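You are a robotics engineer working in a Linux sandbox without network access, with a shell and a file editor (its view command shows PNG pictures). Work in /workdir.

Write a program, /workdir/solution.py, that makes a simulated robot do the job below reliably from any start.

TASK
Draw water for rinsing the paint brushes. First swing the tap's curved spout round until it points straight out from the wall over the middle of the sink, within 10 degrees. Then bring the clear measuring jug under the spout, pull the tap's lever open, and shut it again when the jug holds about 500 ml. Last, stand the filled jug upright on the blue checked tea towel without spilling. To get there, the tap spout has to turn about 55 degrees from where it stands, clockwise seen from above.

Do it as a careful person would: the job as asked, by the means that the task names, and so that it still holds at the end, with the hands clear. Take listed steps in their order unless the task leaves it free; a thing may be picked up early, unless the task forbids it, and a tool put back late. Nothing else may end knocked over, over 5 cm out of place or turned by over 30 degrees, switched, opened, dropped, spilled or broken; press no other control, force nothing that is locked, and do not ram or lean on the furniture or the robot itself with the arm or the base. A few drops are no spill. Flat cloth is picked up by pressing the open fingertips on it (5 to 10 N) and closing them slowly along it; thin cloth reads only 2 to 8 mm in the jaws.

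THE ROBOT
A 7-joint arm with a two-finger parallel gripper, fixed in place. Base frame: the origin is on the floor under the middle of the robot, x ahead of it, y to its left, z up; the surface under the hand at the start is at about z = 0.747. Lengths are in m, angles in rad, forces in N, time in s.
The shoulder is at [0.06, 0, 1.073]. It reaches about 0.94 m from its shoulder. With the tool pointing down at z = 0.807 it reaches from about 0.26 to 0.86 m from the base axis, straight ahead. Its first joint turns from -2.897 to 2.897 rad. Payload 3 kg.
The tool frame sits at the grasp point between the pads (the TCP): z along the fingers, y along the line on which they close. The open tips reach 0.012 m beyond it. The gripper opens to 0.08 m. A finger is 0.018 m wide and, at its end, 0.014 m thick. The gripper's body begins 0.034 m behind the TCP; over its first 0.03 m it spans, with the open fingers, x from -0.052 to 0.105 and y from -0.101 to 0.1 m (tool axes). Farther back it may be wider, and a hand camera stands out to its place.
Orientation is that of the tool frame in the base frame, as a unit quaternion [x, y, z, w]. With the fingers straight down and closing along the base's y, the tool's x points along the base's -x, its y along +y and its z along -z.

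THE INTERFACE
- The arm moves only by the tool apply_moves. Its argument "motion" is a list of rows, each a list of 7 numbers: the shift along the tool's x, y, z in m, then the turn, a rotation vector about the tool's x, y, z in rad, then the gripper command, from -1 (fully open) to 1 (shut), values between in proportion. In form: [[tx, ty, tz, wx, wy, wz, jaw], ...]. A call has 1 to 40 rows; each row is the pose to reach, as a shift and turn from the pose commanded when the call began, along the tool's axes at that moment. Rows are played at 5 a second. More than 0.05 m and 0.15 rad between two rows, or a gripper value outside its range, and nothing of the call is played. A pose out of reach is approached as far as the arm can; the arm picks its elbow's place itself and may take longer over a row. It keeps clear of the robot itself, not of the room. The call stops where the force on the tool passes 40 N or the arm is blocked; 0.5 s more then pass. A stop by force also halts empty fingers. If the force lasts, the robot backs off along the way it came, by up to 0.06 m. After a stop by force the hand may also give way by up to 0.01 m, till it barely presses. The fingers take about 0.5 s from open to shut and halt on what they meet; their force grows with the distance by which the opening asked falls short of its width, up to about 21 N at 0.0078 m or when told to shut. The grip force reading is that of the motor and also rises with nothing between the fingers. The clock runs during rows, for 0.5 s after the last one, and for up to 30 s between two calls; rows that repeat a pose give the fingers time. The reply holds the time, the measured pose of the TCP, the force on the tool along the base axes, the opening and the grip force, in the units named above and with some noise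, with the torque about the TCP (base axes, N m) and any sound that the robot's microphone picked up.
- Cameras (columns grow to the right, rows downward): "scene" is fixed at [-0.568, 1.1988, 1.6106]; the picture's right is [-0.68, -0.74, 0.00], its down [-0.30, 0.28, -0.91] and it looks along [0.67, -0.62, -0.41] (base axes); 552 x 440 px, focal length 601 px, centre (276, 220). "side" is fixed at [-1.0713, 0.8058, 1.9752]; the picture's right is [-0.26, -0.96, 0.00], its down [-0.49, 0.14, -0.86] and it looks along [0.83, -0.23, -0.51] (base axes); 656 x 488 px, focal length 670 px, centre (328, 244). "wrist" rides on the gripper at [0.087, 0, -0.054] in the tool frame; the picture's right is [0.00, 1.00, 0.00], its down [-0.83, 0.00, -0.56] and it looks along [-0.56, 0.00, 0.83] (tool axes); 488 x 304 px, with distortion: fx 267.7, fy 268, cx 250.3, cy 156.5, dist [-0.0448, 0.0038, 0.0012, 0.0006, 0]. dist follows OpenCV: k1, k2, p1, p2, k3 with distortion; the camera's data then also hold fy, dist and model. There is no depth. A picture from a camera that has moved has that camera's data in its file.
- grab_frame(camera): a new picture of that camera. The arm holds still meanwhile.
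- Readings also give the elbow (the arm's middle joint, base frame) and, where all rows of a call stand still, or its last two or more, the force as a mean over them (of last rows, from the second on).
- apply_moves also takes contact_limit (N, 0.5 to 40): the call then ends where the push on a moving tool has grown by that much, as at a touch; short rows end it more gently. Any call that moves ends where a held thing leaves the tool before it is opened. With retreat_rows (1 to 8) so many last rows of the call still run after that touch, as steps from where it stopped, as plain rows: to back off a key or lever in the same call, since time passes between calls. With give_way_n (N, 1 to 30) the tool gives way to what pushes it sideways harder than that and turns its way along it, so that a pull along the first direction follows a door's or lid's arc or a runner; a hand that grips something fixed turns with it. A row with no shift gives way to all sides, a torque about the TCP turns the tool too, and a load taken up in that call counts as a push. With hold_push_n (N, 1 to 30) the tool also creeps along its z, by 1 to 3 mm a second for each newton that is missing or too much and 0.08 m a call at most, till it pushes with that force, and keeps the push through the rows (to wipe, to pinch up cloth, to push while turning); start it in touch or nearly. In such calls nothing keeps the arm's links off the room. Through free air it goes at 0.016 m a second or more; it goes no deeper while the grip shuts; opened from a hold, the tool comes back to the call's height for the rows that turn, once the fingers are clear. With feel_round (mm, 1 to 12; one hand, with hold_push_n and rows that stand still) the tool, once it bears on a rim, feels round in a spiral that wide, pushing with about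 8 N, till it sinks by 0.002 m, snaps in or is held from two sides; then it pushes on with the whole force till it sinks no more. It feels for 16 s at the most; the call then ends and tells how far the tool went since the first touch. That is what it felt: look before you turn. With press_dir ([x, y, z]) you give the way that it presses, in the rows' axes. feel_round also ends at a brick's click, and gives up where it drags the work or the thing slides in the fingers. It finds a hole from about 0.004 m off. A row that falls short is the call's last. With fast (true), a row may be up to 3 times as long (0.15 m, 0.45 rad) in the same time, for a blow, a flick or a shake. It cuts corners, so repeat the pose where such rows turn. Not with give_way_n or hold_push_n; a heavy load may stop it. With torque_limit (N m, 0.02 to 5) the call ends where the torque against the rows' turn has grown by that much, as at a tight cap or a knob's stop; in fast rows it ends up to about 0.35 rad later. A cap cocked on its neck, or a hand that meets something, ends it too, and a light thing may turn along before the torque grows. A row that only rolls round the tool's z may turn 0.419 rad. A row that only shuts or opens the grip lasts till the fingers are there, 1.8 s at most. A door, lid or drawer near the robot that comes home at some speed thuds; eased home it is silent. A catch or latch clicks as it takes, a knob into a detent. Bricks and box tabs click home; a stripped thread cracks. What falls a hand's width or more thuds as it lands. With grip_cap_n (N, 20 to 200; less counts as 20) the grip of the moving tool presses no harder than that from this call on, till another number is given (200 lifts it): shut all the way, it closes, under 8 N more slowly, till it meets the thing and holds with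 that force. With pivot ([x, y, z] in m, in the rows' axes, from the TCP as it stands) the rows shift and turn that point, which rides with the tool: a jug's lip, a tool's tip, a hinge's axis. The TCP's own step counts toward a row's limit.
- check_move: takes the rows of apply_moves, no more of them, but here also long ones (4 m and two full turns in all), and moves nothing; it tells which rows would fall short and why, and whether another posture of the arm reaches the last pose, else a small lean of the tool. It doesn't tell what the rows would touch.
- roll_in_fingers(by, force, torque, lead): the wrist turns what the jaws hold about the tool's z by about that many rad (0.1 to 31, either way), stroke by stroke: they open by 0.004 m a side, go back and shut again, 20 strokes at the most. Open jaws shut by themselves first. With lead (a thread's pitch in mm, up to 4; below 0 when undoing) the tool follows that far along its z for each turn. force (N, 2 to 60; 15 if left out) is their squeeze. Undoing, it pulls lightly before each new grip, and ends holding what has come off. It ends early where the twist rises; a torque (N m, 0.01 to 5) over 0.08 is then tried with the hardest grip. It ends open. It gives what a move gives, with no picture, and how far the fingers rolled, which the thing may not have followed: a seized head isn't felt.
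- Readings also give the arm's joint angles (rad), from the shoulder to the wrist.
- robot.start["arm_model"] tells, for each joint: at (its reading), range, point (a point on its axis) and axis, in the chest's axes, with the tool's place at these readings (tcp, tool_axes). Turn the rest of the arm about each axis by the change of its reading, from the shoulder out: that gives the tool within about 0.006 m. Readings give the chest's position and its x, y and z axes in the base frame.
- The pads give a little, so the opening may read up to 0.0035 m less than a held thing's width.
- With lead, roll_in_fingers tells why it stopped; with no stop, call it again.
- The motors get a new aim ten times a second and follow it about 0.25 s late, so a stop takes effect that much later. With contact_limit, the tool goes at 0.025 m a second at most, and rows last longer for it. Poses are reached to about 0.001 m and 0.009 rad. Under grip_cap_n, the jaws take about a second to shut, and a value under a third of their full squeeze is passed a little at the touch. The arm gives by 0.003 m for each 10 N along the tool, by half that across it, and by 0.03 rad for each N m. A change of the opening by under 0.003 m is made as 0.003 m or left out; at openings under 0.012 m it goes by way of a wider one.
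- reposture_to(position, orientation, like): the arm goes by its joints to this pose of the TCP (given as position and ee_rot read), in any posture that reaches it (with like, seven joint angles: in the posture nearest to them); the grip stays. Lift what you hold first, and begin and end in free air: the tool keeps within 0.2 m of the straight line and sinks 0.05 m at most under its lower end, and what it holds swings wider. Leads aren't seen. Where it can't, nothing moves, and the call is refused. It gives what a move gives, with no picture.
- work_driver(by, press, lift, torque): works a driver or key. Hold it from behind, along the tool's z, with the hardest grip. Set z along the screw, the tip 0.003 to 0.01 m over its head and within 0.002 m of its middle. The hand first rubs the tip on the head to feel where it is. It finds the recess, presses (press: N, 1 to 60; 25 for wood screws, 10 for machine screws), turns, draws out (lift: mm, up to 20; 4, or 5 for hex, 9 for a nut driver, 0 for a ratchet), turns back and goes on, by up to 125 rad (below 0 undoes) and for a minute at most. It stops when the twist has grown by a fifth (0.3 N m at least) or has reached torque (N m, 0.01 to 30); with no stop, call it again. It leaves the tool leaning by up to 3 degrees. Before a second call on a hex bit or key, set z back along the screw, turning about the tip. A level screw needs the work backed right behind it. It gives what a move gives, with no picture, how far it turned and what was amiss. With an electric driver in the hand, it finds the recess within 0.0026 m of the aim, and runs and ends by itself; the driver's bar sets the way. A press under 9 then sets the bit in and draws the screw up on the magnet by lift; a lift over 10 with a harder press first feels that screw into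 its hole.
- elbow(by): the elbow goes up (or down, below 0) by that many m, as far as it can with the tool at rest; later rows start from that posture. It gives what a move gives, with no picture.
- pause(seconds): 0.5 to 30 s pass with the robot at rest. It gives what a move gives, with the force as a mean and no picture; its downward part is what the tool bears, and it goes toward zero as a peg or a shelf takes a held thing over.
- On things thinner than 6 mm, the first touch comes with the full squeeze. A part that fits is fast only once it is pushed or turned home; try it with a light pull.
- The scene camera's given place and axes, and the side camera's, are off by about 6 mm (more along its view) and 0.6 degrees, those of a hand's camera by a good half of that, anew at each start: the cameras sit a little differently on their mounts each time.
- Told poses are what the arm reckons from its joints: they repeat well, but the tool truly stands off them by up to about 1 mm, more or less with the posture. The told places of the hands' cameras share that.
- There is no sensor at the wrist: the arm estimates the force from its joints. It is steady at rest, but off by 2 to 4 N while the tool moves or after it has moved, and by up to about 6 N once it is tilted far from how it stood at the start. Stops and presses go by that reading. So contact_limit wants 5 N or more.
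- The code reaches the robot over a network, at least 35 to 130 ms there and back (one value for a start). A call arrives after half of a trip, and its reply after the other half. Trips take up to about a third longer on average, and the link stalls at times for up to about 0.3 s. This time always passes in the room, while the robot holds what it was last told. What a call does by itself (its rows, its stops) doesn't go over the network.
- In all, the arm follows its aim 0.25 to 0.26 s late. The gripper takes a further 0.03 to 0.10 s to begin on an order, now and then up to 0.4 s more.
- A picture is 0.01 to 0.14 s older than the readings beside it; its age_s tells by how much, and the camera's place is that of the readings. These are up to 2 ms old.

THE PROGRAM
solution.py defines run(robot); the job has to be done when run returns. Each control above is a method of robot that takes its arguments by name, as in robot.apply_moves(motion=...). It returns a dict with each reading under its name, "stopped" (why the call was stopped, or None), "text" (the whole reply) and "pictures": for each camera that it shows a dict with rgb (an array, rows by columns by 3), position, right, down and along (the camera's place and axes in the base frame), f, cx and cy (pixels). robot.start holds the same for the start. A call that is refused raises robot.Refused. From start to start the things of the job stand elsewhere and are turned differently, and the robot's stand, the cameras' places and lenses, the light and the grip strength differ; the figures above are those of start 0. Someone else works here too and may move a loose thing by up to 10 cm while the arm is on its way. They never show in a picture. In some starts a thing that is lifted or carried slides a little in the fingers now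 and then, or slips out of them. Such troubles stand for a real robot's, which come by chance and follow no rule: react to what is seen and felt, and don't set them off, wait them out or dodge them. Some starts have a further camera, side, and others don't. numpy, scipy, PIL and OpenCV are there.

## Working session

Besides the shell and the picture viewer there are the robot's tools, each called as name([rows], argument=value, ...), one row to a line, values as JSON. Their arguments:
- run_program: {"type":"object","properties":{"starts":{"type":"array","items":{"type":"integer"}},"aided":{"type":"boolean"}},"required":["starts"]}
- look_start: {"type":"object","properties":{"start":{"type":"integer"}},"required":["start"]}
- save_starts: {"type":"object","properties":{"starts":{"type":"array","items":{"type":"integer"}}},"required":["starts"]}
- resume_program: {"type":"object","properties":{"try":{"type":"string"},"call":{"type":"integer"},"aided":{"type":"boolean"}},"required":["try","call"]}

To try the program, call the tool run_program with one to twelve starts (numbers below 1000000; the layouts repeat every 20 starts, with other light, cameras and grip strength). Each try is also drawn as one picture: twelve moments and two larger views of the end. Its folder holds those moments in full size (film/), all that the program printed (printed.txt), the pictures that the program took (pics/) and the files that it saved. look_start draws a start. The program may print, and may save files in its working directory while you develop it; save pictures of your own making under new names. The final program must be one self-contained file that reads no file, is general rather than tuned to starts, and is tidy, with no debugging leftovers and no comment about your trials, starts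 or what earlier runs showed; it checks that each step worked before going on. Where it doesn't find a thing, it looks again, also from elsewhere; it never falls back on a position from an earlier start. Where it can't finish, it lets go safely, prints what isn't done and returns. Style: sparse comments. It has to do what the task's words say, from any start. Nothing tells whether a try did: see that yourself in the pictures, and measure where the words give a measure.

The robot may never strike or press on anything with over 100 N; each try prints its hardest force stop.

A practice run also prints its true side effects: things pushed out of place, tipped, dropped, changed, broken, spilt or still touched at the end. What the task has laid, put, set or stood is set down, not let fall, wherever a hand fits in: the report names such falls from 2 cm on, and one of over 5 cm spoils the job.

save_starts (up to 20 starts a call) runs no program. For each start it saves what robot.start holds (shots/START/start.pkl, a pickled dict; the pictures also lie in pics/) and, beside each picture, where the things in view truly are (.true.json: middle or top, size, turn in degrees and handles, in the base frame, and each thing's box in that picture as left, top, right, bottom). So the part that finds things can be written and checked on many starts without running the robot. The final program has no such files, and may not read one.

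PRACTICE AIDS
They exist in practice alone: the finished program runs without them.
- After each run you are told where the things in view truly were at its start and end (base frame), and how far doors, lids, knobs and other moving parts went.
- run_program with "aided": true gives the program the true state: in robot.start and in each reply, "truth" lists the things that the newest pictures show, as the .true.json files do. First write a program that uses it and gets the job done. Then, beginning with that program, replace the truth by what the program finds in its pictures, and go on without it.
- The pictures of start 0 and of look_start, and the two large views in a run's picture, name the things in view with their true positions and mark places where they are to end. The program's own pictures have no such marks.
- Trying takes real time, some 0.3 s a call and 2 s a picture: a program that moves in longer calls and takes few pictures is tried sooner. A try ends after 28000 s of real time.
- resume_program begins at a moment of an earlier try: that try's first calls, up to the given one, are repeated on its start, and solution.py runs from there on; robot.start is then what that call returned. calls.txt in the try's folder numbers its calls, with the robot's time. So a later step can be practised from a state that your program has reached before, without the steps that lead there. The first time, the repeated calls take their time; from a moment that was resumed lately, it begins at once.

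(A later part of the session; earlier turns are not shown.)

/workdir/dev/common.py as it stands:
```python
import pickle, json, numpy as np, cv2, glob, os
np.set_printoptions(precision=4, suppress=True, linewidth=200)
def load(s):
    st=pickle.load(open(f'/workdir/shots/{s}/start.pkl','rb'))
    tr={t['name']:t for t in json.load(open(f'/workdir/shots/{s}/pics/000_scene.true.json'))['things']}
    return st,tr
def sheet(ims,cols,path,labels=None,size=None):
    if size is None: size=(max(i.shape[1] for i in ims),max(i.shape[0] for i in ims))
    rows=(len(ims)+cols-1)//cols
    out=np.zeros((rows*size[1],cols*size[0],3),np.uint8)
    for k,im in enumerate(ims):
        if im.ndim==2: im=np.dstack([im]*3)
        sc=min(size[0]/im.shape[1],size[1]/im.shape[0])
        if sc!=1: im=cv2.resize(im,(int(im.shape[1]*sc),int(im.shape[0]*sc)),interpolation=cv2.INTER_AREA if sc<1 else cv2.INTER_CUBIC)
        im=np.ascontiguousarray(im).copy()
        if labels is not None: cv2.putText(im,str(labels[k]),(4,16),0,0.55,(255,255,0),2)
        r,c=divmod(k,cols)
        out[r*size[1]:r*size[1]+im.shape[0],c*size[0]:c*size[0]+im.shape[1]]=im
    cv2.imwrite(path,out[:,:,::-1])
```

View /workdir/dev/sc.png

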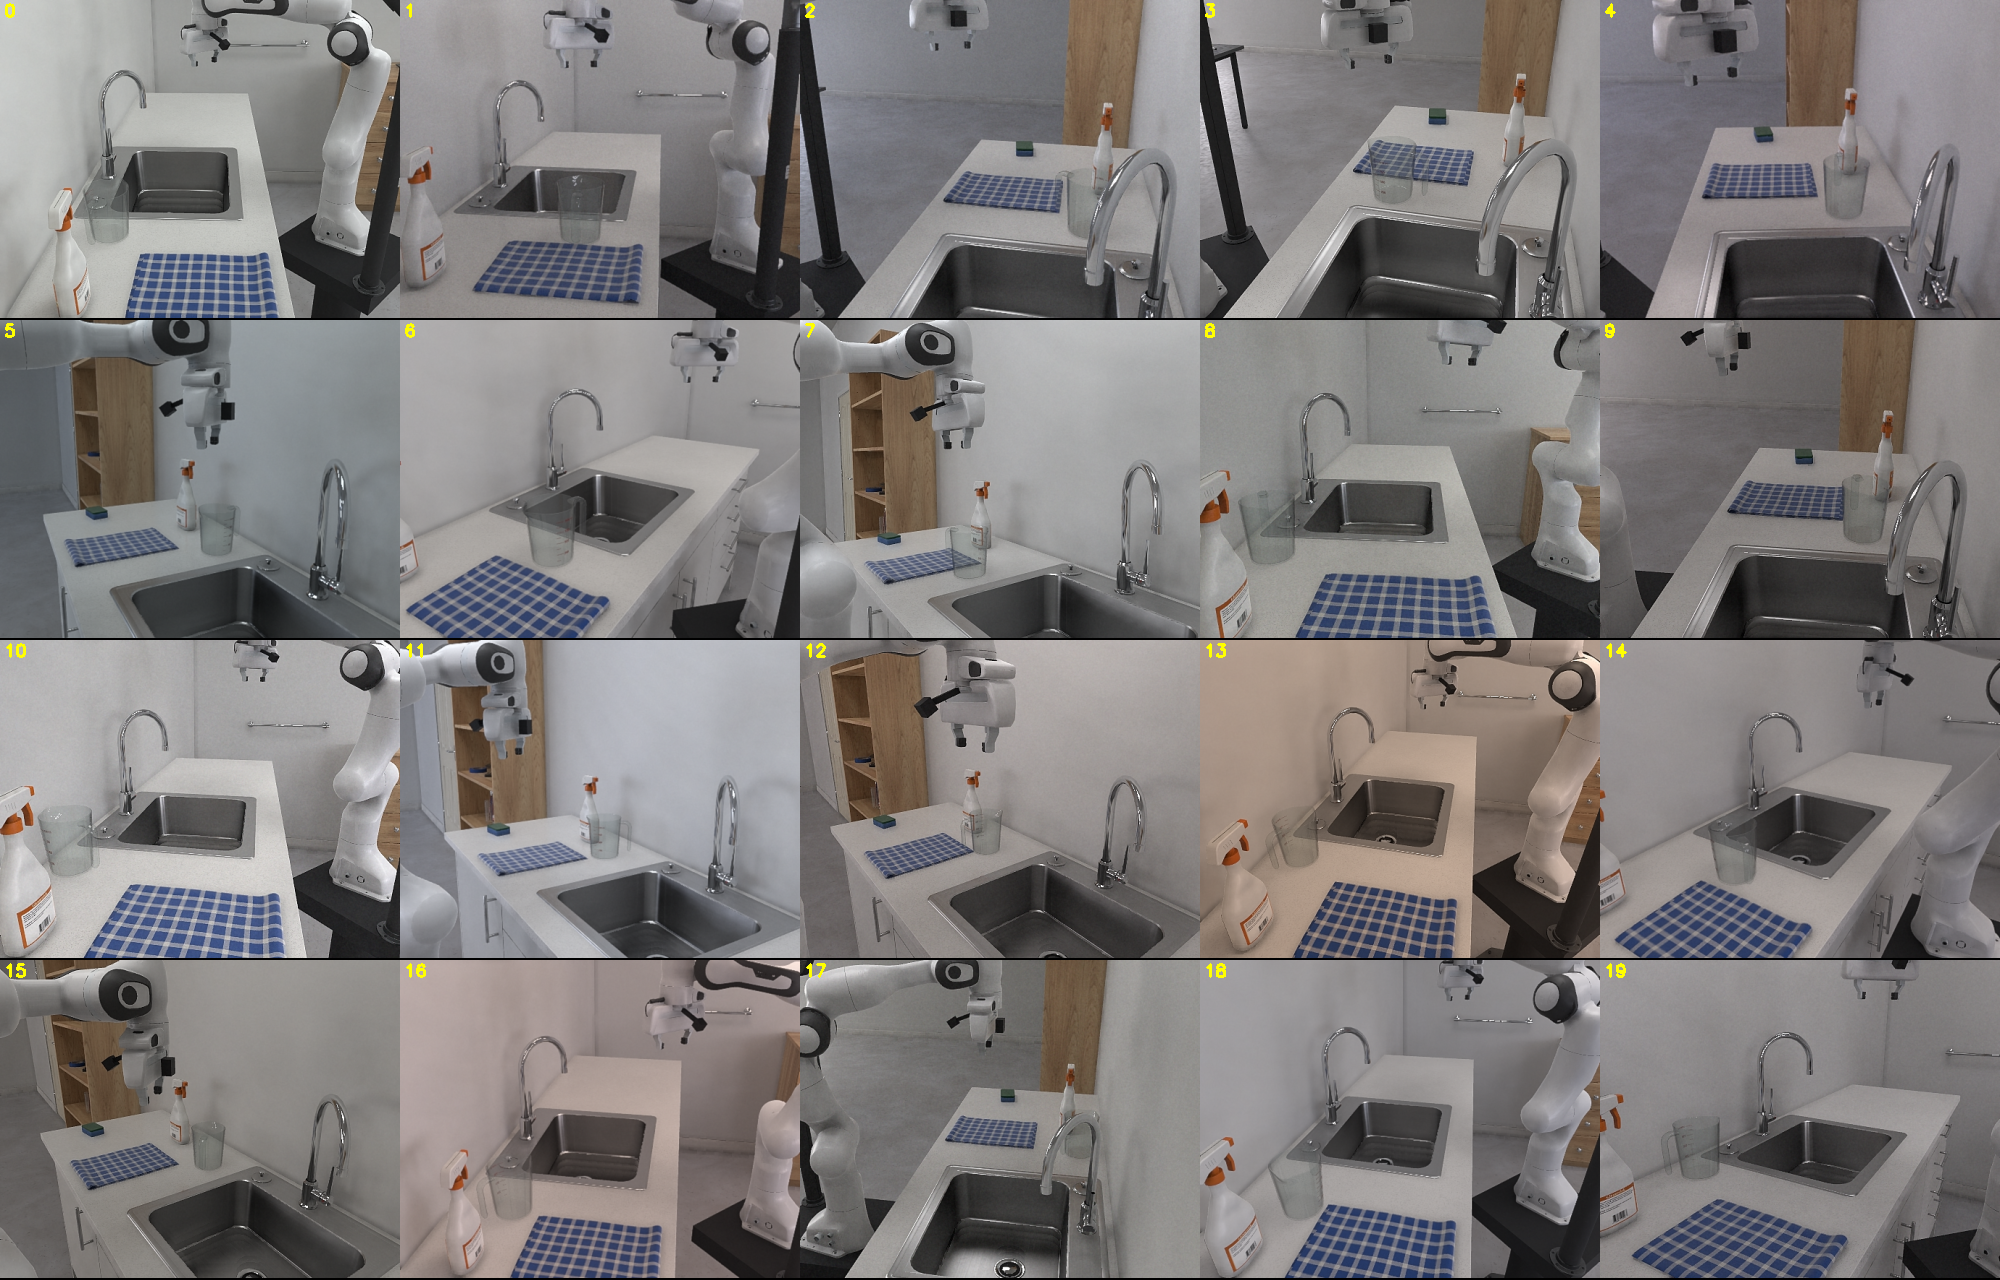

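View /workdir/dev/wr.png

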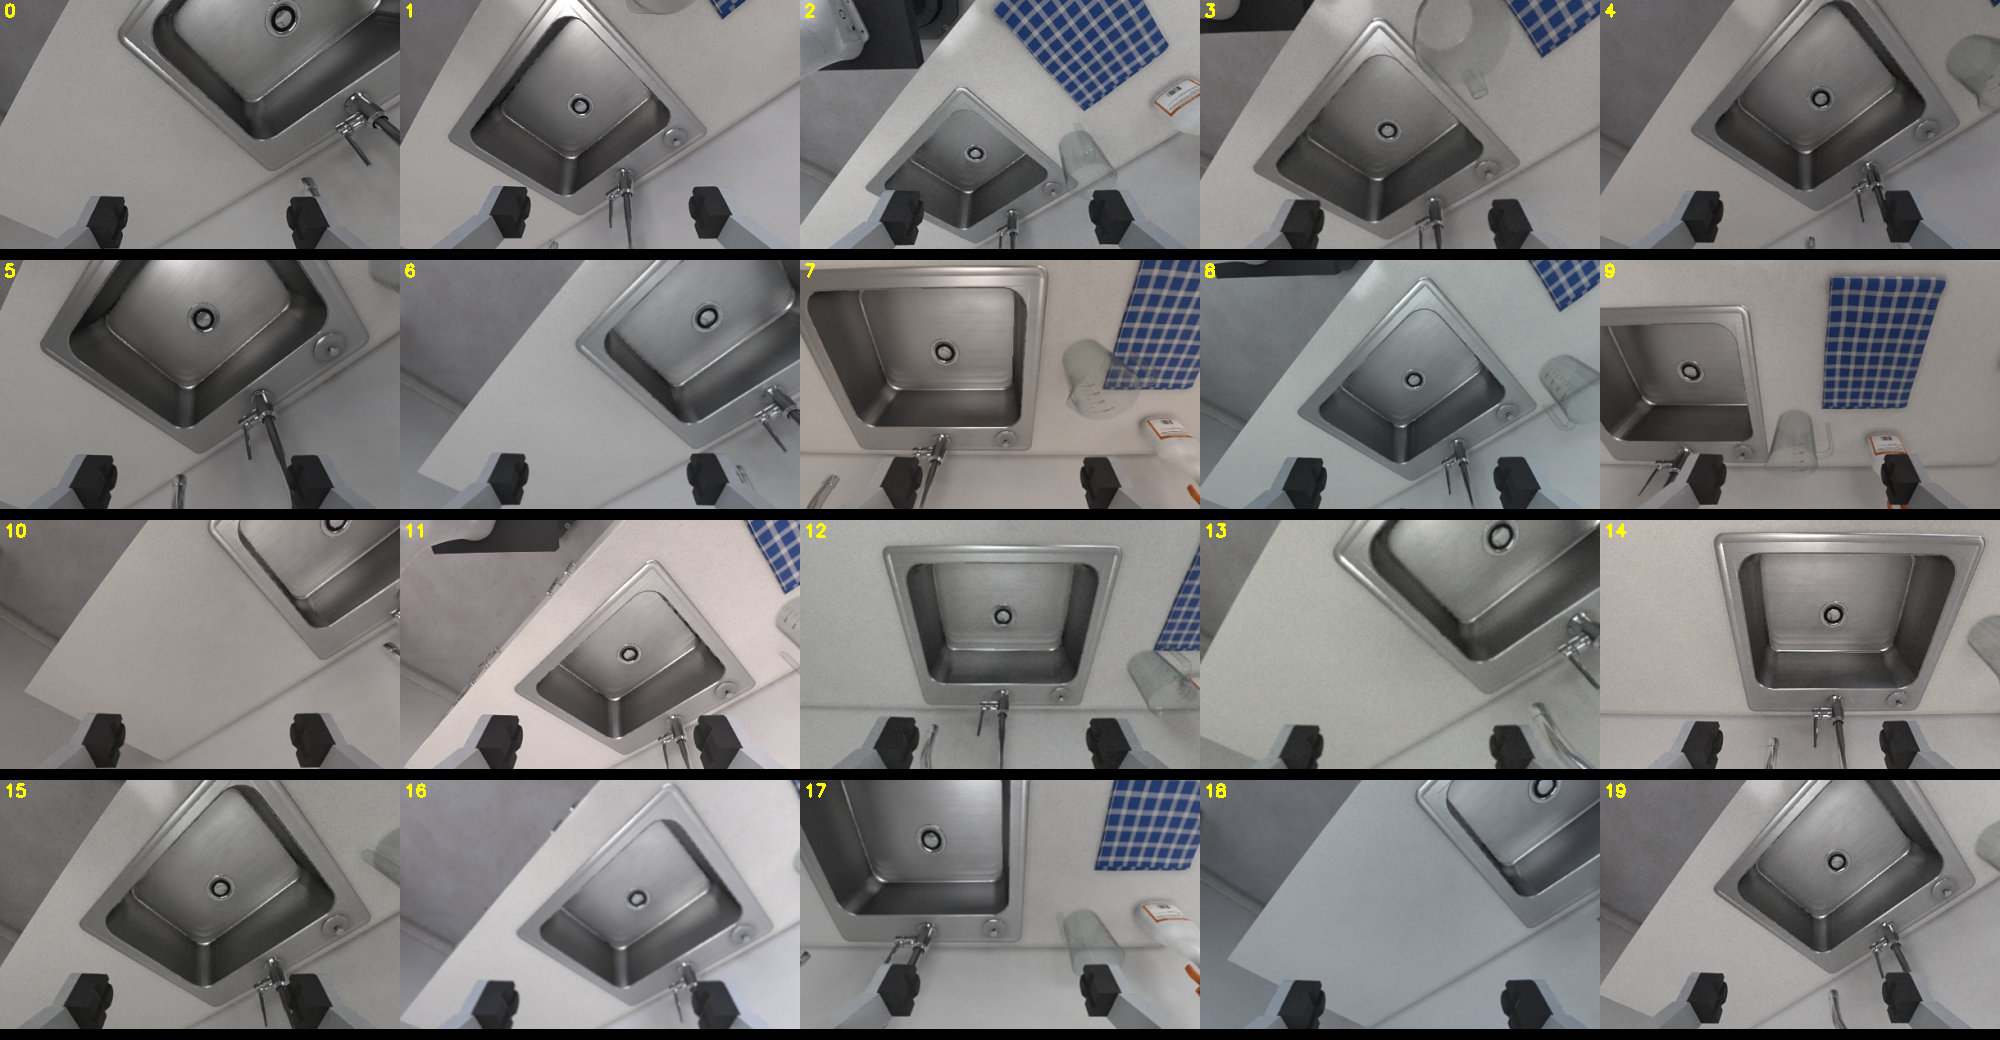

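```bash
cd /workdir; grep -l "tap lever" shots/*/pics/*.true.json; python3 - <<'E'
import json,glob
for f in sorted(glob.glob('shots/*/pics/*.true.json')):
    for t in json.load(open(f))['things']:
        if t['name'] not in('tap spout','measuring jug','tea towel'): print(f,t)
E
cd dev; cat > b.py <<'E'
from common import *
ims=[]
for s in [5,7,12,15,3,4]:
    st,tr=load(s); b=tr['tap spout']['box']; im=st['pictures']['scene']['rgb']
    ims.append(im[max(0,b[1]-10):b[3]+70,max(0,b[0]-40):b[2]+50])
for s in [1,3,6,7,10,19]:
    st,tr=load(s); b=tr['measuring jug']['box']; im=st['pictures']['scene']['rgb']
    ims.append(im[max(0,b[1]-10):b[3]+10,max(0,b[0]-10):b[2]+10])
sheet(ims,6,'t.png',None,(330,480))
for s in range(20):
    st,tr=load(s)
    print(s,[(c,p['rgb'].shape[:2],p['f'],p['position']) for c,p in st['pictures'].items() if c!='wrist'])
    p=st['pictures']['wrist']; print('     ',p['rgb'].shape,p['f'],p['cx'],p['cy'],p['dist'],p['position']-st['position'],p['along'], st['ee_rot'])
E
python3 b.py
```

```text
shots/5/pics/000_scene.true.json
shots/5/pics/000_side.true.json
shots/5/pics/000_wrist.true.json
shots/5/pics/000_scene.true.json {'name': 'tap lever', 'centre': [0.698, 0.473, 0.982], 'handles': [[0.702, 0.469, 1.048]], 'moves': 'turns', 'axis': [0.71, -0.71, 0.0], 'pivot': [0.689, 0.482, 0.962], 'now': -0.0, 'shut_open': [0.0, 40.0], 'box': [453, 317, 477, 381]}
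shots/5/pics/000_side.true.json {'name': 'tap lever', 'centre': [0.698, 0.473, 0.982], 'handles': [[0.702, 0.469, 1.048]], 'moves': 'turns', 'axis': [0.71, -0.71, 0.0], 'pivot': [0.689, 0.482, 0.962], 'now': -0.0, 'shut_open': [0.0, 40.0], 'box': [159, 197, 180, 231]}
shots/5/pics/000_wrist.true.json {'name': 'tap lever', 'centre': [0.698, 0.473, 0.982], 'handles': [[0.702, 0.469, 1.048]], 'moves': 'turns', 'axis': [0.71, -0.71, 0.0], 'pivot': [0.689, 0.482, 0.962], 'now': -0.0, 'shut_open': [0.0, 40.0], 'box': [291, 190, 309, 247]}
0 [('scene', (440, 552), 601.2, array([-0.568 ,  1.1988,  1.6106])), ('side', (488, 656), 670.4, array([-1.0713,  0.8058,  1.9752]))]
      (304, 488, 3) 267.7 250.3 156.5 [-0.0448  0.0038  0.0012  0.0006  0.    ] [-0.0861  0.0004  0.0534] [ 0.5636  0.0007 -0.8261] [0.0, 1.0, 0.0, 0.0]
1 [('scene', (440, 552), 604.4, array([-0.7108,  1.1181,  1.3759])), ('side', (488, 656), 670.4, array([ 0.4856, -0.2715,  2.1766]))]
      (304, 488, 3) 267.7 250.3 156.5 [-0.0448  0.0038  0.0012  0.0006  0.    ] [-0.0859  0.0003  0.0535] [ 0.5609 -0.0014 -0.8279] [0.0, 1.0, 0.0, 0.0]
2 [('scene', (440, 552), 604.4, array([ 1.0219, -0.037 ,  1.4558])), ('side', (488, 656), 451.9, array([-0.1225,  1.0148,  1.691 ]))]
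      (304, 488, 3) 267.7 250.3 156.5 [-0.0448  0.0038  0.0012  0.0006  0.    ] [-0.0862  0.0009  0.0534] [ 0.5634  0.0005 -0.8262] [0.0, 1.0, 0.0, 0.0]
3 [('scene', (440, 552), 604.4, array([0.9909, 0.0297, 1.4993])), ('side', (488, 656), 401.8, array([-0.1896,  0.7336,  1.8681]))]
      (304, 488, 3) 267.7 250.3 156.5 [-0.0448  0.0038  0.0012  0.0006  0.    ] [-0.0867  0.0009  0.0536] [ 0.5619 -0.0021 -0.8272] [0.0, 1.0, 0.0, 0.0]
4 [('scene', (440, 552), 589.9, array([ 0.9337, -0.1936,  1.4985])), ('side', (488, 656), 498.2, array([ 0.3427, -0.3577,  1.6471]))]
      (304, 488, 3) 267.7 250.3 156.5 [-0.0448  0.0038  0.0012  0.0006  0.    ] [-0.087  -0.0004  0.0534] [ 0.563  -0.0001 -0.8264] [0.0, 1.0, -0.001, 0.0]
5 [('scene', (440, 552), 511.6, array([ 0.6362, -0.381 ,  1.376 ])), ('side', (488, 656), 441.0, array([-0.0518,  0.8713,  1.8666]))]
      (304, 488, 3) 267.7 250.3 156.5 [-0.0448  0.0038  0.0012  0.0006  0.    ] [-0.0862  0.0011  0.0533] [ 0.5615 -0.0025 -0.8275] [0.001, 1.0, 0.0, -0.001]
6 [('scene', (440, 552), 478.7, array([-0.5228,  0.5743,  1.3798])), ('side', (488, 656), 608.0, array([-0.1973,  1.0485,  2.0947]))]
      (304, 488, 3) 267.7 250.3 156.5 [-0.0448  0.0038  0.0012  0.0006  0.    ] [-0.0865  0.0009  0.0536] [ 0.5629 -0.0001 -0.8265] [0.0, 1.0, 0.0, 0.0]
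7 [('scene', (440, 552), 479.5, array([-0.0116, -0.7084,  1.288 ])), ('side', (488, 656), 442.3, array([0.5175, 0.6455, 1.8357]))]
      (304, 488, 3) 267.7 250.3 156.5 [-0.0448  0.0038  0.0012  0.0006  0.    ] [-0.0874  0.0004  0.0531] [ 0.5614  0.0003 -0.8275] [0.0, 1.0, 0.0, 0.0]
8 [('scene', (440, 552), 471.2, array([-0.3743,  1.0727,  1.3217])), ('side', (488, 656), 611.3, array([-0.3747,  1.2541,  1.9038]))]
      (304, 488, 3) 267.7 250.3 156.5 [-0.0448  0.0038  0.0012  0.0006  0.    ] [-0.0863 -0.0006  0.0537] [ 0.5615 -0.0012 -0.8275] [0.0, 1.0, 0.0, 0.0]
9 [('scene', (440, 552), 603.5, array([ 0.6002, -0.7982,  1.4741])), ('side', (488, 656), 426.3, array([0.4386, 0.5752, 1.8919]))]
      (304, 488, 3) 267.7 250.3 156.5 [-0.0448  0.0038  0.0012  0.0006  0.    ] [-0.0861  0.0004  0.0535] [ 0.5615 -0.0002 -0.8275] [0.0, 1.0, 0.001, 0.0]
10 [('scene', (440, 552), 456.1, array([-0.4323,  0.9767,  1.3319])), ('side', (488, 656), 575.9, array([-0.4667,  0.6932,  2.146 ]))]
      (304, 488, 3) 267.7 250.3 156.5 [-0.0448  0.0038  0.0012  0.0006  0.    ] [-0.0864 -0.0005  0.0536] [ 0.5626 -0.001  -0.8268] [0.0, 1.0, 0.0, 0.0]
11 [('scene', (440, 552), 604.4, array([ 0.6217, -0.6741,  1.4391])), ('side', (488, 656), 554.4, array([-0.3171,  0.8467,  2.1635]))]
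      (304, 488, 3) 267.7 250.3 156.5 [-0.0448  0.0038  0.0012  0.0006  0.    ] [-0.087   0.0008  0.053 ] [ 0.5618  0.0024 -0.8273] [0.0, 1.0, 0.001, 0.0]
12 [('scene', (440, 552), 461.3, array([ 0.0925, -0.6134,  1.4422])), ('side', (488, 656), 414.8, array([0.4402, 0.7509, 1.7435]))]
      (304, 488, 3) 267.7 250.3 156.5 [-0.0448  0.0038  0.0012  0.0006  0.    ] [-0.0868 -0.0011  0.0537] [ 0.5577  0.001  -0.83  ] [-0.001, 1.0, 0.0, -0.003]
13 [('scene', (440, 552), 417.0, array([-0.4016,  0.869 ,  1.5079])), ('side', (488, 656), 670.4, array([ 0.9991, -0.1821,  2.0251]))]
      (304, 488, 3) 267.7 250.3 156.5 [-0.0448  0.0038  0.0012  0.0006  0.    ] [-0.0876 -0.0004  0.0535] [ 0.5605 -0.0001 -0.8282] [0.0, 1.0, 0.0, 0.0]
14 [('scene', (440, 552), 454.7, array([0.0013, 0.801 , 1.4166])), ('side', (488, 656), 417.0, array([0.4287, 0.6145, 1.8812]))]
      (304, 488, 3) 267.7 250.3 156.5 [-0.0448  0.0038  0.0012  0.0006  0.    ] [-0.0859  0.0007  0.0534] [ 0.5621  0.0004 -0.827 ] [0.0, 1.0, 0.0, 0.0]
15 [('scene', (440, 552), 470.3, array([ 0.485 , -0.3438,  1.4825])), ('side', (488, 656), 434.6, array([-0.063 ,  0.896 ,  1.8564]))]
      (304, 488, 3) 267.7 250.3 156.5 [-0.0448  0.0038  0.0012  0.0006  0.    ] [-0.0873 -0.0006  0.0537] [ 0.5612 -0.0012 -0.8277] [0.0, 1.0, 0.0, 0.0]
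16 [('scene', (440, 552), 596.3, array([-0.5782,  1.0942,  1.6402])), ('side', (488, 656), 417.2, array([-0.2502,  0.6067,  1.786 ]))]
      (304, 488, 3) 267.7 250.3 156.5 [-0.0448  0.0038  0.0012  0.0006  0.    ] [-0.0859  0.0001  0.0536] [ 0.5606 -0.0009 -0.8281] [0.001, 1.0, 0.0, -0.001]
17 [('scene', (440, 552), 604.4, array([ 0.6952, -1.0274,  1.6474])), ('side', (488, 656), 586.0, array([0.5168, 0.9514, 2.1091]))]
      (304, 488, 3) 267.7 250.3 156.5 [-0.0448  0.0038  0.0012  0.0006  0.    ] [-0.0869 -0.0012  0.0532] [ 0.5621  0.0021 -0.8271] [-0.001, 1.0, 0.0, 0.001]
18 [('scene', (440, 552), 412.8, array([-0.3949,  0.8651,  1.47  ])), ('side', (488, 656), 565.3, array([-0.4101,  0.8413,  2.0924]))]
      (304, 488, 3) 267.7 250.3 156.5 [-0.0448  0.0038  0.0012  0.0006  0.    ] [-0.0872  0.0005  0.0531] [ 0.5628 -0.0007 -0.8265] [0.0, 1.0, 0.0, 0.0]
19 [('scene', (440, 552), 484.5, array([-0.5347,  0.6979,  1.3224])), ('side', (488, 656), 538.9, array([0.8784, 0.1408, 1.812 ]))]
      (304, 488, 3) 267.7 250.3 156.5 [-0.0448  0.0038  0.0012  0.0006  0.    ] [-0.0873  0.0002  0.0536] [ 0.5635  0.0004 -0.8261] [0.0, 1.0, 0.0, 0.0]
```

View /workdir/dev/t.png

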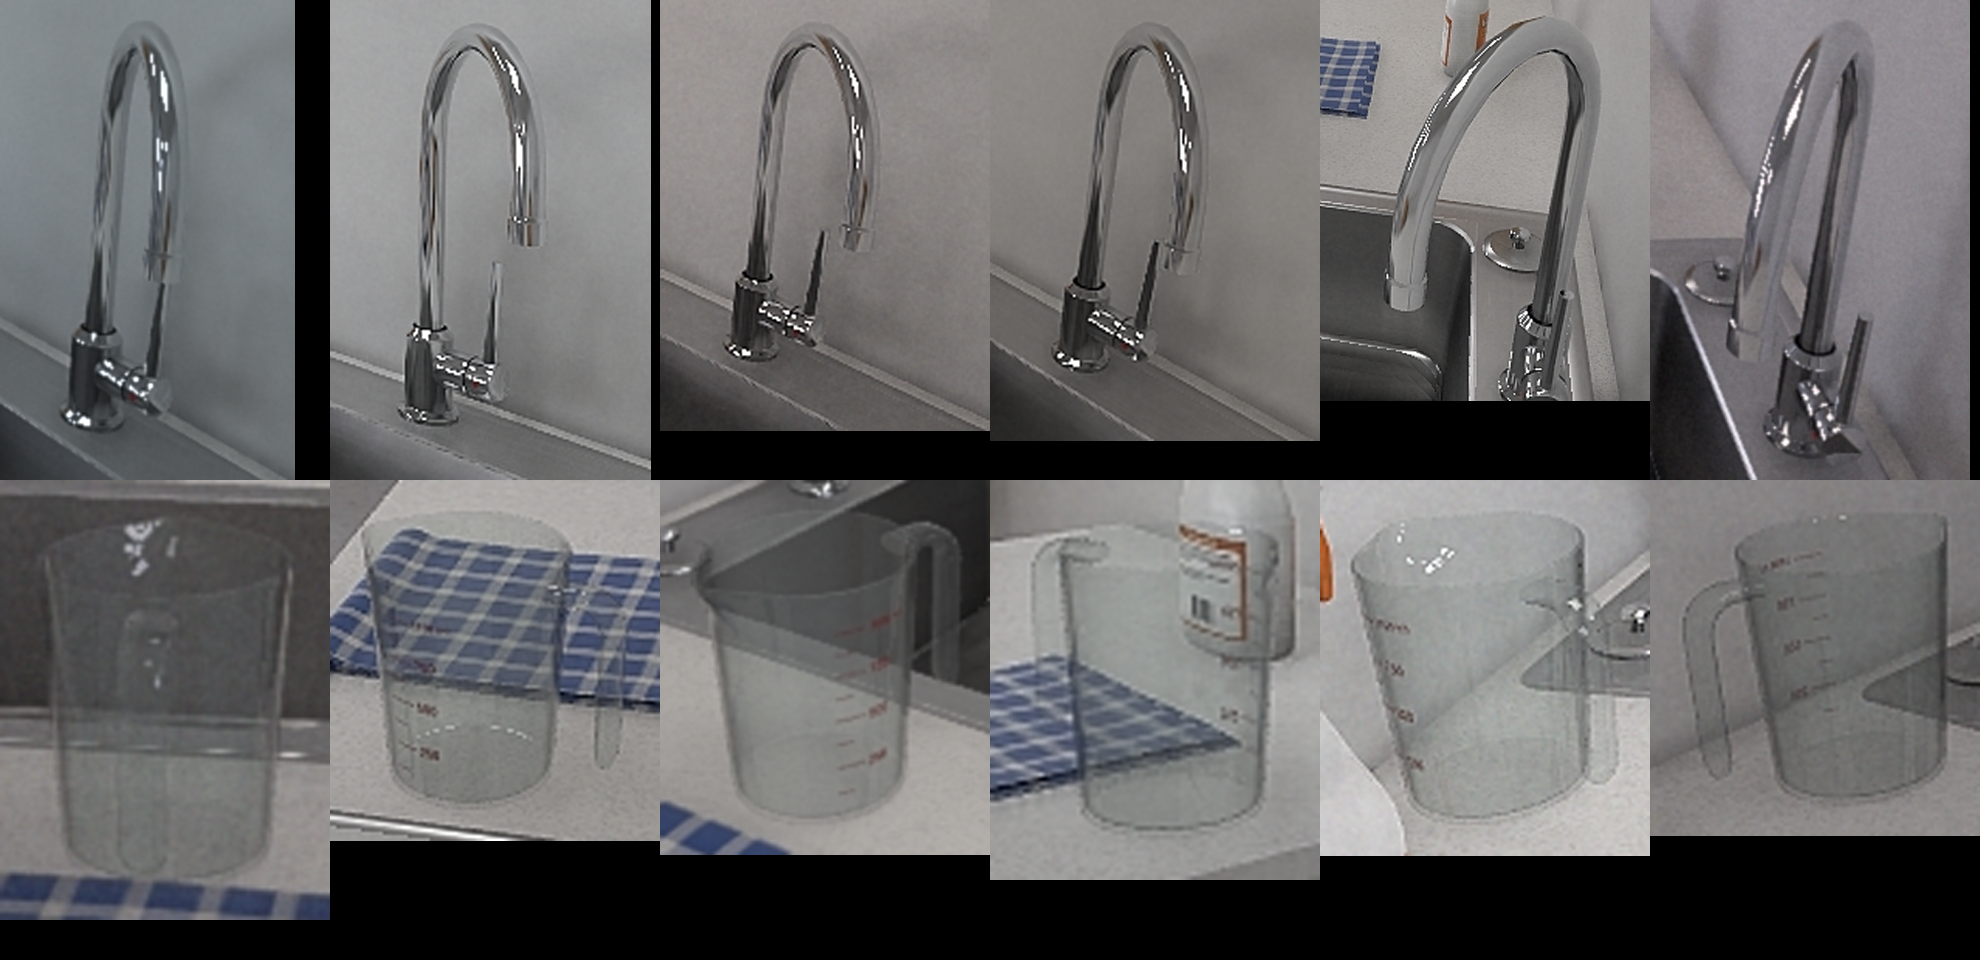

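View /workdir/dev/sd.png

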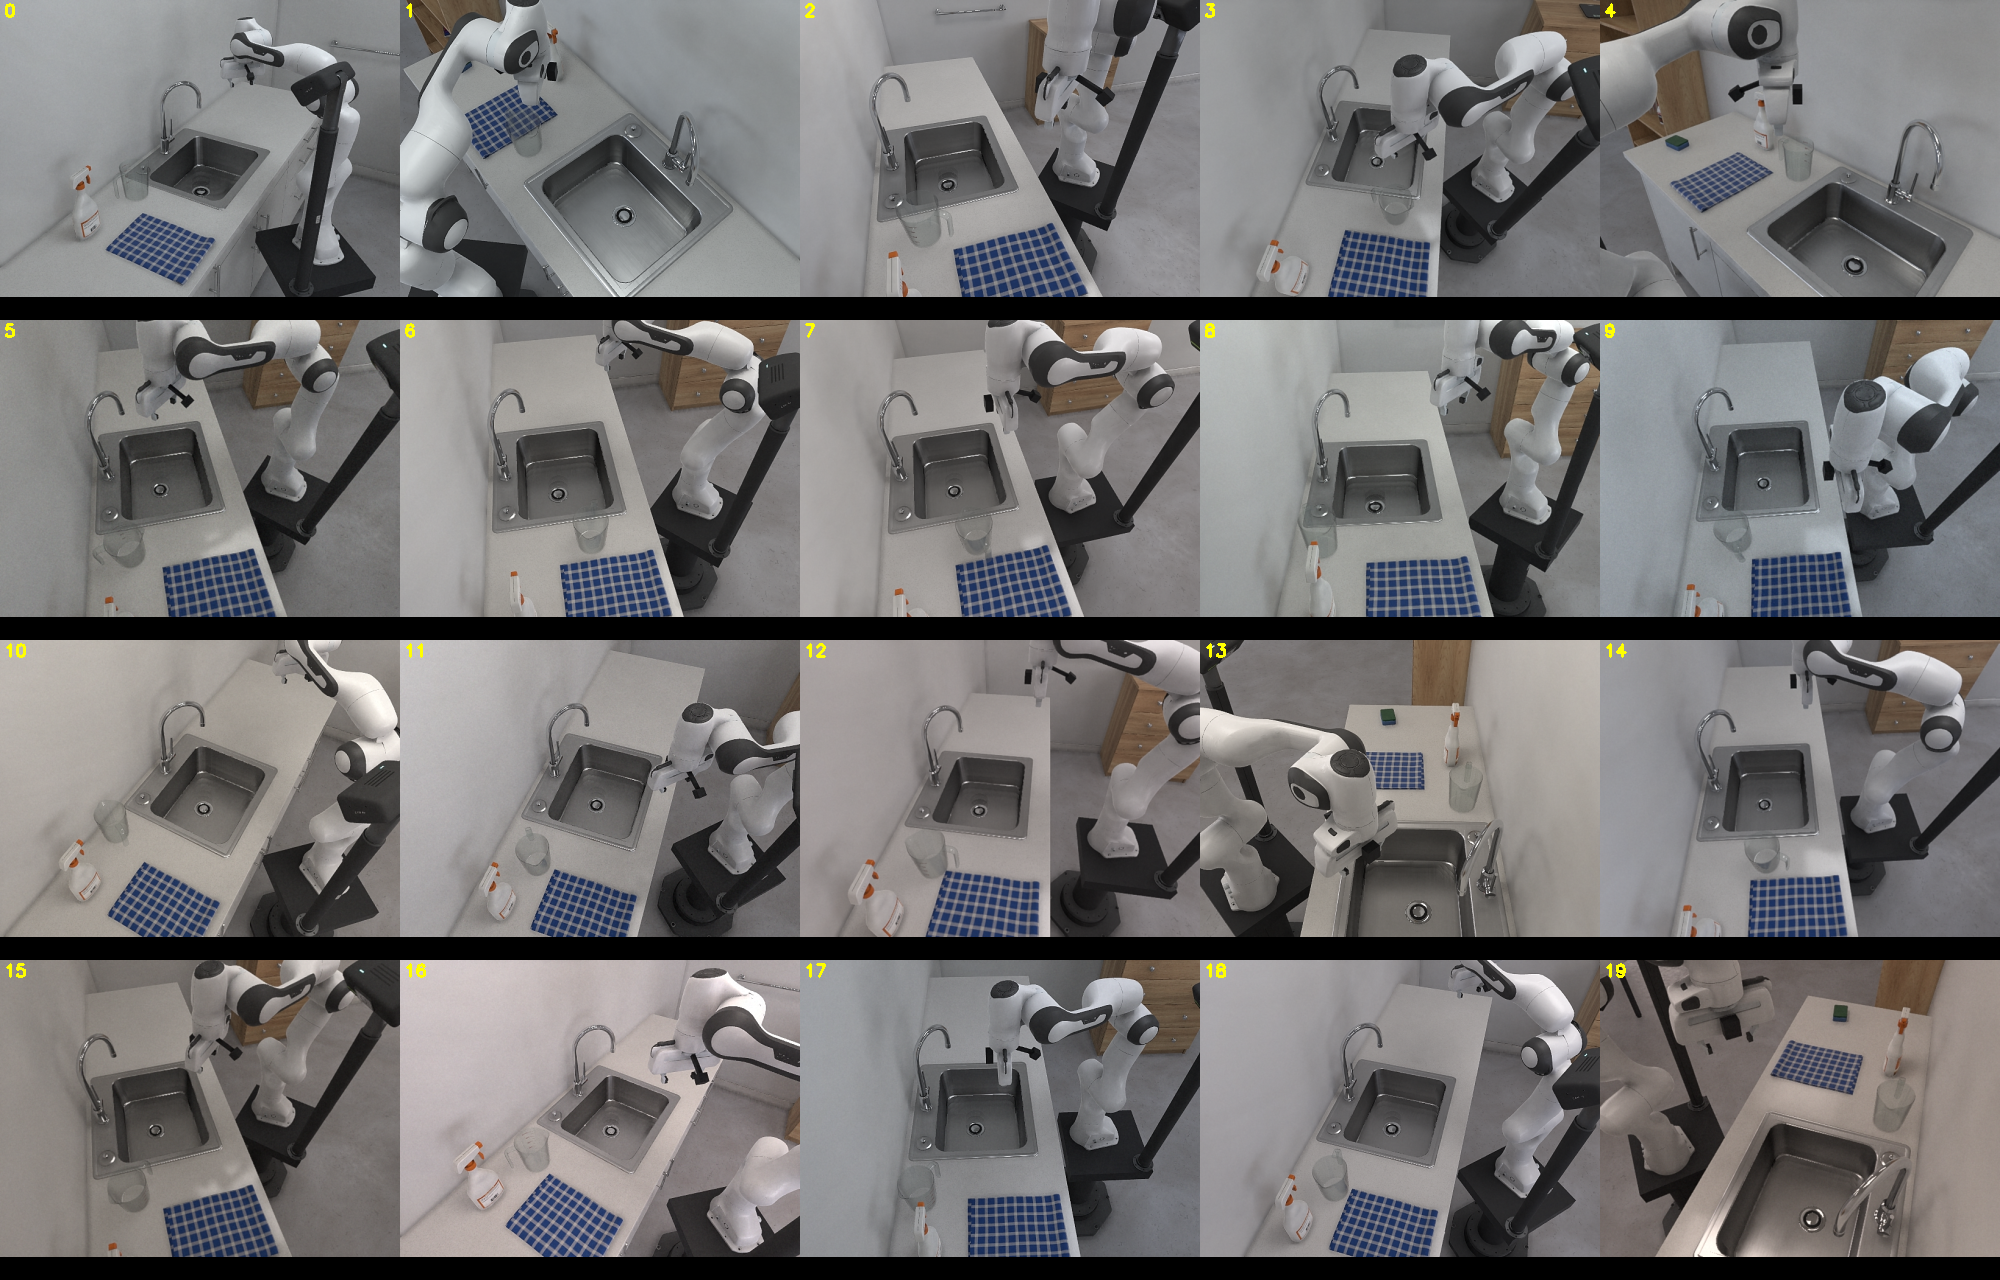

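```bash
cd /workdir/dev; cat >> common.py <<'E'
def proj(p,P):
    P=np.asarray(P,float); d=P-np.asarray(p['position'])
    z=d@np.asarray(p['along']); x=d@np.asarray(p['right'])/z; y=d@np.asarray(p['down'])/z
    if 'dist' in p:
        k1,k2,p1,p2,k3=p['dist']; r2=x*x+y*y; g=1+k1*r2+k2*r2*r2+k3*r2**3
        x,y=x*g+2*p1*x*y+p2*(r2+2*x*x), y*g+p1*(r2+2*y*y)+2*p2*x*y
    return np.stack([p['cx']+p['f']*x,p['cy']+p.get('fy',p['f'])*y],-1)
def frame(tr):
    t=tr['tap spout']; d=np.array(t['handles'][0])-t['pivot']
    a=np.degrees(np.arctan2(d[1],d[0]))-t['now']+180
    a=np.radians(round(a/45)*45)
    R=np.array([[np.cos(a),-np.sin(a),0],[np.sin(a),np.cos(a),0],[0,0,1]])
    return np.array([t['pivot'][0],t['pivot'][1],0]),R,a
def ortho(p,o,R,z,ur,vr,res,off=0.5):
    u=np.arange(ur[1],ur[0],-res);v=np.arange(vr[1],vr[0],-res)
    U,V=np.meshgrid(u,v,indexing='ij')
    P=o+np.stack([U,V,np.full_like(U,z)],-1)@R.T
    q=(proj(p,P)-off).astype(np.float32)
    return cv2.remap(p['rgb'],q[...,0],q[...,1],cv2.INTER_CUBIC)
E
cat > c.py <<'E'
from common import *
for s in range(20):
    st,tr=load(s);o,R,a=frame(tr);j=tr['measuring jug']
    L=lambda P:(np.array(P)-o)@R
    print(s,'sh',L([0.06,0,1.073])[:2],'a',round(np.degrees(a)),'jug',L(j['centre'])[:2],'yaw',round((j['yaw']-np.degrees(a)+180)%360-180),'h',L(j['handles'][0])[:2],'towel',L(tr['tea towel']['centre'])[:2])
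print(L(tr['tea towel']['corners']))
ims=[]
for s,c in [(1,'side'),(12,'wrist')]:
    st,tr=load(s);o,R,a=frame(tr)
    im=ortho(st['pictures'][c],o,R,0.912,(-0.6,0.15),(-0.35,0.6),0.001).copy()
    for k in range(-6,2):
        y=int((0.15-k*0.1)*1000); cv2.line(im,(0,y),(950,y),(255,255,0),1); cv2.putText(im,'%.1f'%(k*.1),(0,y),0,.5,(255,0,0))
    for k in range(-3,7):
        x=int((0.6-k*0.1)*1000); cv2.line(im,(x,0),(x,750),(255,255,0),1); cv2.putText(im,'%.1f'%(k*.1),(x,12),0,.5,(255,0,0))
    ims.append(im)
sheet(ims,2,'t.png')
E
python3 c.py
```

```text
0 sh [-0.7856  0.0573] a 45 jug [-0.082   0.3592] yaw 74 h [-0.0594  0.437 ] towel [-0.35   0.548]
1 sh [-0.7856  0.0573] a 45 jug [-0.3536  0.3974] yaw 94 h [-0.3599  0.4773] towel [-0.35   0.548]
2 sh [-0.7856  0.0573] a 45 jug [-0.1195  0.3627] yaw 148 h [-0.1881  0.4045] towel [-0.35   0.548]
3 sh [-0.7856  0.0078] a 45 jug [-0.3543  0.3359] yaw -17 h [-0.2772  0.3125] towel [-0.35   0.548]
4 sh [-0.7856  0.1082] a 45 jug [-0.1216  0.3691] yaw 93 h [-0.1266  0.449 ] towel [-0.35    0.5494]
5 sh [-0.7856  0.0573] a 45 jug [-0.0665  0.3705] yaw 14 h [0.0113 0.3903] towel [-0.35   0.548]
6 sh [-0.7856  0.1082] a 45 jug [-0.3097  0.3507] yaw -107 h [-0.3323  0.2729] towel [-0.35    0.5494]
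7 sh [-0.718  0.15 ] a 0 jug [-0.273  0.382] yaw 107 h [-0.297  0.459] towel [-0.35   0.548]
8 sh [-0.8351  0.0078] a 45 jug [-0.0269  0.3507] yaw -57 h [0.017  0.2828] towel [-0.3493  0.5487]
9 sh [-0.718  0.15 ] a 0 jug [-0.136  0.373] yaw 105 h [-0.157  0.451] towel [-0.35   0.548]
10 sh [-0.7856  0.0078] a 45 jug [-0.024   0.3889] yaw 156 h [-0.0976  0.4228] towel [-0.35   0.548]
11 sh [-0.8351  0.0078] a 45 jug [-0.1039  0.425 ] yaw -53 h [-0.0559  0.3599] towel [-0.3493  0.5487]
12 sh [-0.818  0.1  ] a 0 jug [-0.152  0.425] yaw 177 h [-0.232  0.43 ] towel [-0.35   0.548]
13 sh [-0.7856  0.0573] a 45 jug [-0.0396  0.3748] yaw 76 h [-0.0205  0.4533] towel [-0.35   0.548]
14 sh [-0.718  0.1  ] a 0 jug [-0.255  0.372] yaw 152 h [-0.326  0.41 ] towel [-0.35   0.548]
15 sh [-0.7856  0.0078] a 45 jug [-0.1068  0.3656] yaw -137 h [-0.1655  0.3097] towel [-0.35   0.548]
16 sh [-0.8358  0.1075] a 45 jug [-0.1004  0.4327] yaw 60 h [-0.0601  0.5028] towel [-0.35   0.548]
17 sh [-0.718  0.05 ] a 0 jug [-0.031  0.421] yaw -127 h [-0.079  0.357] towel [-0.35   0.548]
18 sh [-0.7856  0.0573] a 45 jug [-0.1223  0.4405] yaw -83 h [-0.1117  0.3606] towel [-0.35   0.548]
19 sh [-0.7856  0.0573] a 45 jug [-0.0396  0.362 ] yaw 81 h [-0.0276  0.4419] towel [-0.35   0.548]
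[[-0.5155  0.6654  0.911 ]
 [-0.5141  0.4377  0.912 ]
 [-0.1831  0.4335  0.911 ]
 [-0.1881  0.6647  0.911 ]]
```

View /workdir/dev/t.png

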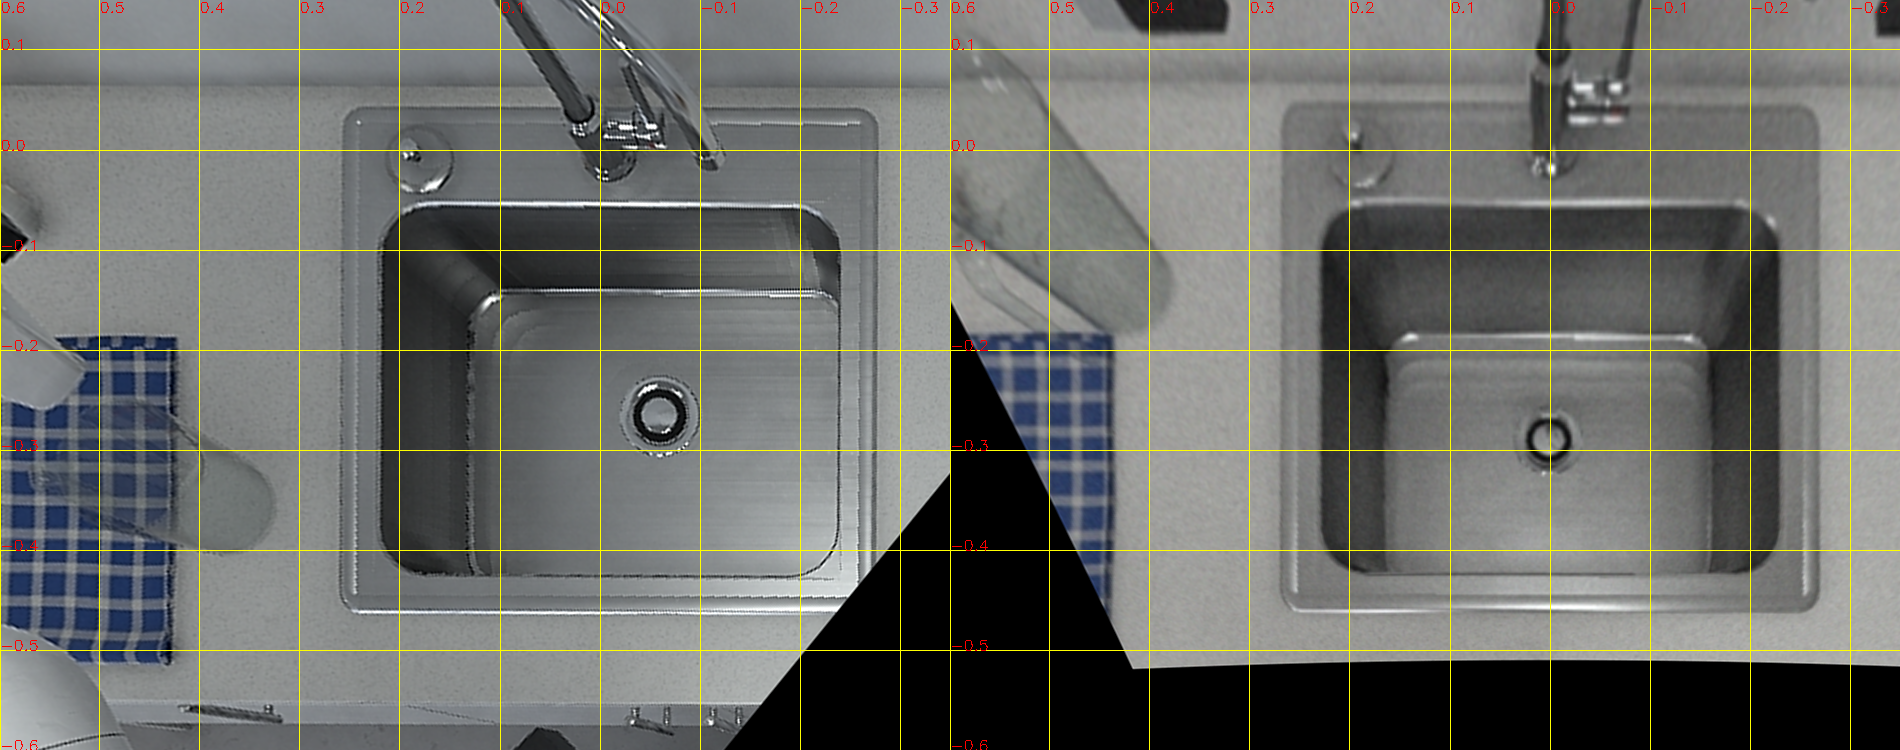

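```bash
cd /workdir/dev; cat > lib0.py <<'E'
import numpy as np, cv2, pickle, time
from scipy.spatial.transform import Rotation as Rot
np.set_printoptions(precision=4, suppress=True, linewidth=200)
UP=np.array([0,0,1.0])
def rz(a): return Rot.from_rotvec([0,0,a]).as_matrix()
def hand(heading,lean=0.0):
    """heading: direction the camera looks to; lean>0 tips fingers toward heading"""
    return rz(heading)@Rot.from_rotvec([0,-lean,0]).as_matrix()@np.diag([-1.,1,-1])
class Arm:
    def __init__(s,robot):
        s.robot=robot; s.r=robot.start; s.sync(); s.jaw=-1.0 if s.r['opening']>0.075 else 1.0; s.shots=[]
    def sync(s):
        s.p=np.array(s.r['position'],float); s.R=Rot.from_quat(s.r['ee_rot']).as_matrix()
    def rows(s,poses,jaw):
        return [[*map(float,s.R.T@(p-s.p)),*map(float,Rot.from_matrix(s.R.T@R).as_rotvec()),float(jaw)] for p,R in poses]
    def play(s,poses,jaw=None,**kw):
        if jaw is not None: s.jaw=jaw
        for i in range(0,len(poses),40):
            part=poses[i:i+40]
            s.r=s.robot.apply_moves(motion=s.rows(part,s.jaw),**kw)
            if s.r['stopped']:
                print('STOP',s.r['text']); s.sync(); return False
            s.p,s.R=part[-1]
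        return True
    def line(s,p,R=None,step=0.04,turn=0.12,p0=None,R0=None):
        p0=s.p if p0 is None else p0; R0=s.R if R0 is None else R0
        R=R0 if R is None else R; p=np.asarray(p,float)
        w=Rot.from_matrix(R0.T@R).as_rotvec()
        n=max(1,int(np.ceil(max(np.linalg.norm(p-p0)/step,np.linalg.norm(w)/turn))))
        return [(p0+(p-p0)*k/n,R0@Rot.from_rotvec(w*k/n).as_matrix()) for k in range(1,n+1)]
    def go(s,p,R=None,step=0.04,turn=0.12,jaw=None,**kw):
        return s.play(s.line(p,R,step,turn),jaw,**kw)
    def grip(s,jaw,n=3,**kw): return s.play([(s.p,s.R)]*n,jaw,**kw)
    def look(s,cam='wrist',tag=''):
        r=s.robot.grab_frame(camera=cam); p=r['pictures'][cam]; p['tag']=tag; p['truth']=r.get('truth'); p['clock']=r['clock']; p['tcp']=r['position']; p['rot']=r['ee_rot']; s.shots.append(p); return p
    def show(s,tag=''):
        r=s.r; print(tag,'t',r['clock'],'p',r['position'],'err',np.array(r['position'])-s.p,'F',r['contact_force'],'M',r['moment'],'op',r['opening'],r['grip_force'],'q',r['joint angles'])
    def save(s): pickle.dump(s.shots,open('shots.pkl','wb'))
def truth_frame(truth):
    tr={t['name']:t for t in (truth['things'] if isinstance(truth,dict) else truth)}
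    t=tr['tap spout']; d=np.array(t['handles'][0])-t['pivot']
    a=np.degrees(np.arctan2(d[1],d[0]))-t['now']+180
    a=np.radians(round(a/45)*45)
    return np.array([t['pivot'][0],t['pivot'][1],0]),a,tr
CAM=np.array([0.087,0,-0.054])
def view(target,heading,down,dist):
    """pose whose camera looks at target; down = angle of the view below level"""
    R=hand(heading,np.pi/2-down-np.radians(34.2))
    al=R@np.array([-0.562,0,0.827])
    return np.asarray(target)-dist*al-R@CAM,R
E
cat > e1.py <<'E'
def run(robot):
    A=Arm(robot); o,a,tr=truth_frame(robot.start['truth']); S=rz(a); W=lambda *x:o+S@np.array(x,float)
    j=np.array(tr['measuring jug']['centre']); print(tr['measuring jug'])
    r=np.radians
    A.go(*view(W(-0.2,0,0.85),a,r(75),0.6)); A.show(); A.look(tag='sink'); print(A.r['text'])
    A.go(*view(W(-0.1,-0.05,1.1),a+r(-30),r(25),0.42)); A.show(); A.look(tag='tap')
    A.go(*view(W(0,-0.04,1.0),a,r(25),0.28)); A.show(); A.look(tag='lever')
    A.go(W(-0.35,0.1,1.25),hand(a))
    for h,d,dist in [(0,89,0.3),(0,56,0.3),(0,30,0.28),(60,30,0.28),(90,20,0.26),(90,56,0.3),(130,45,0.3)]:
        A.go(*view(j,a+r(h),r(d),dist)); A.show(); A.look(tag=f'jug {h} {d}')
    A.look('scene');A.look('side')
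    A.save()
E
cat lib0.py e1.py > ../solution.py
```

```text
(no output)
```

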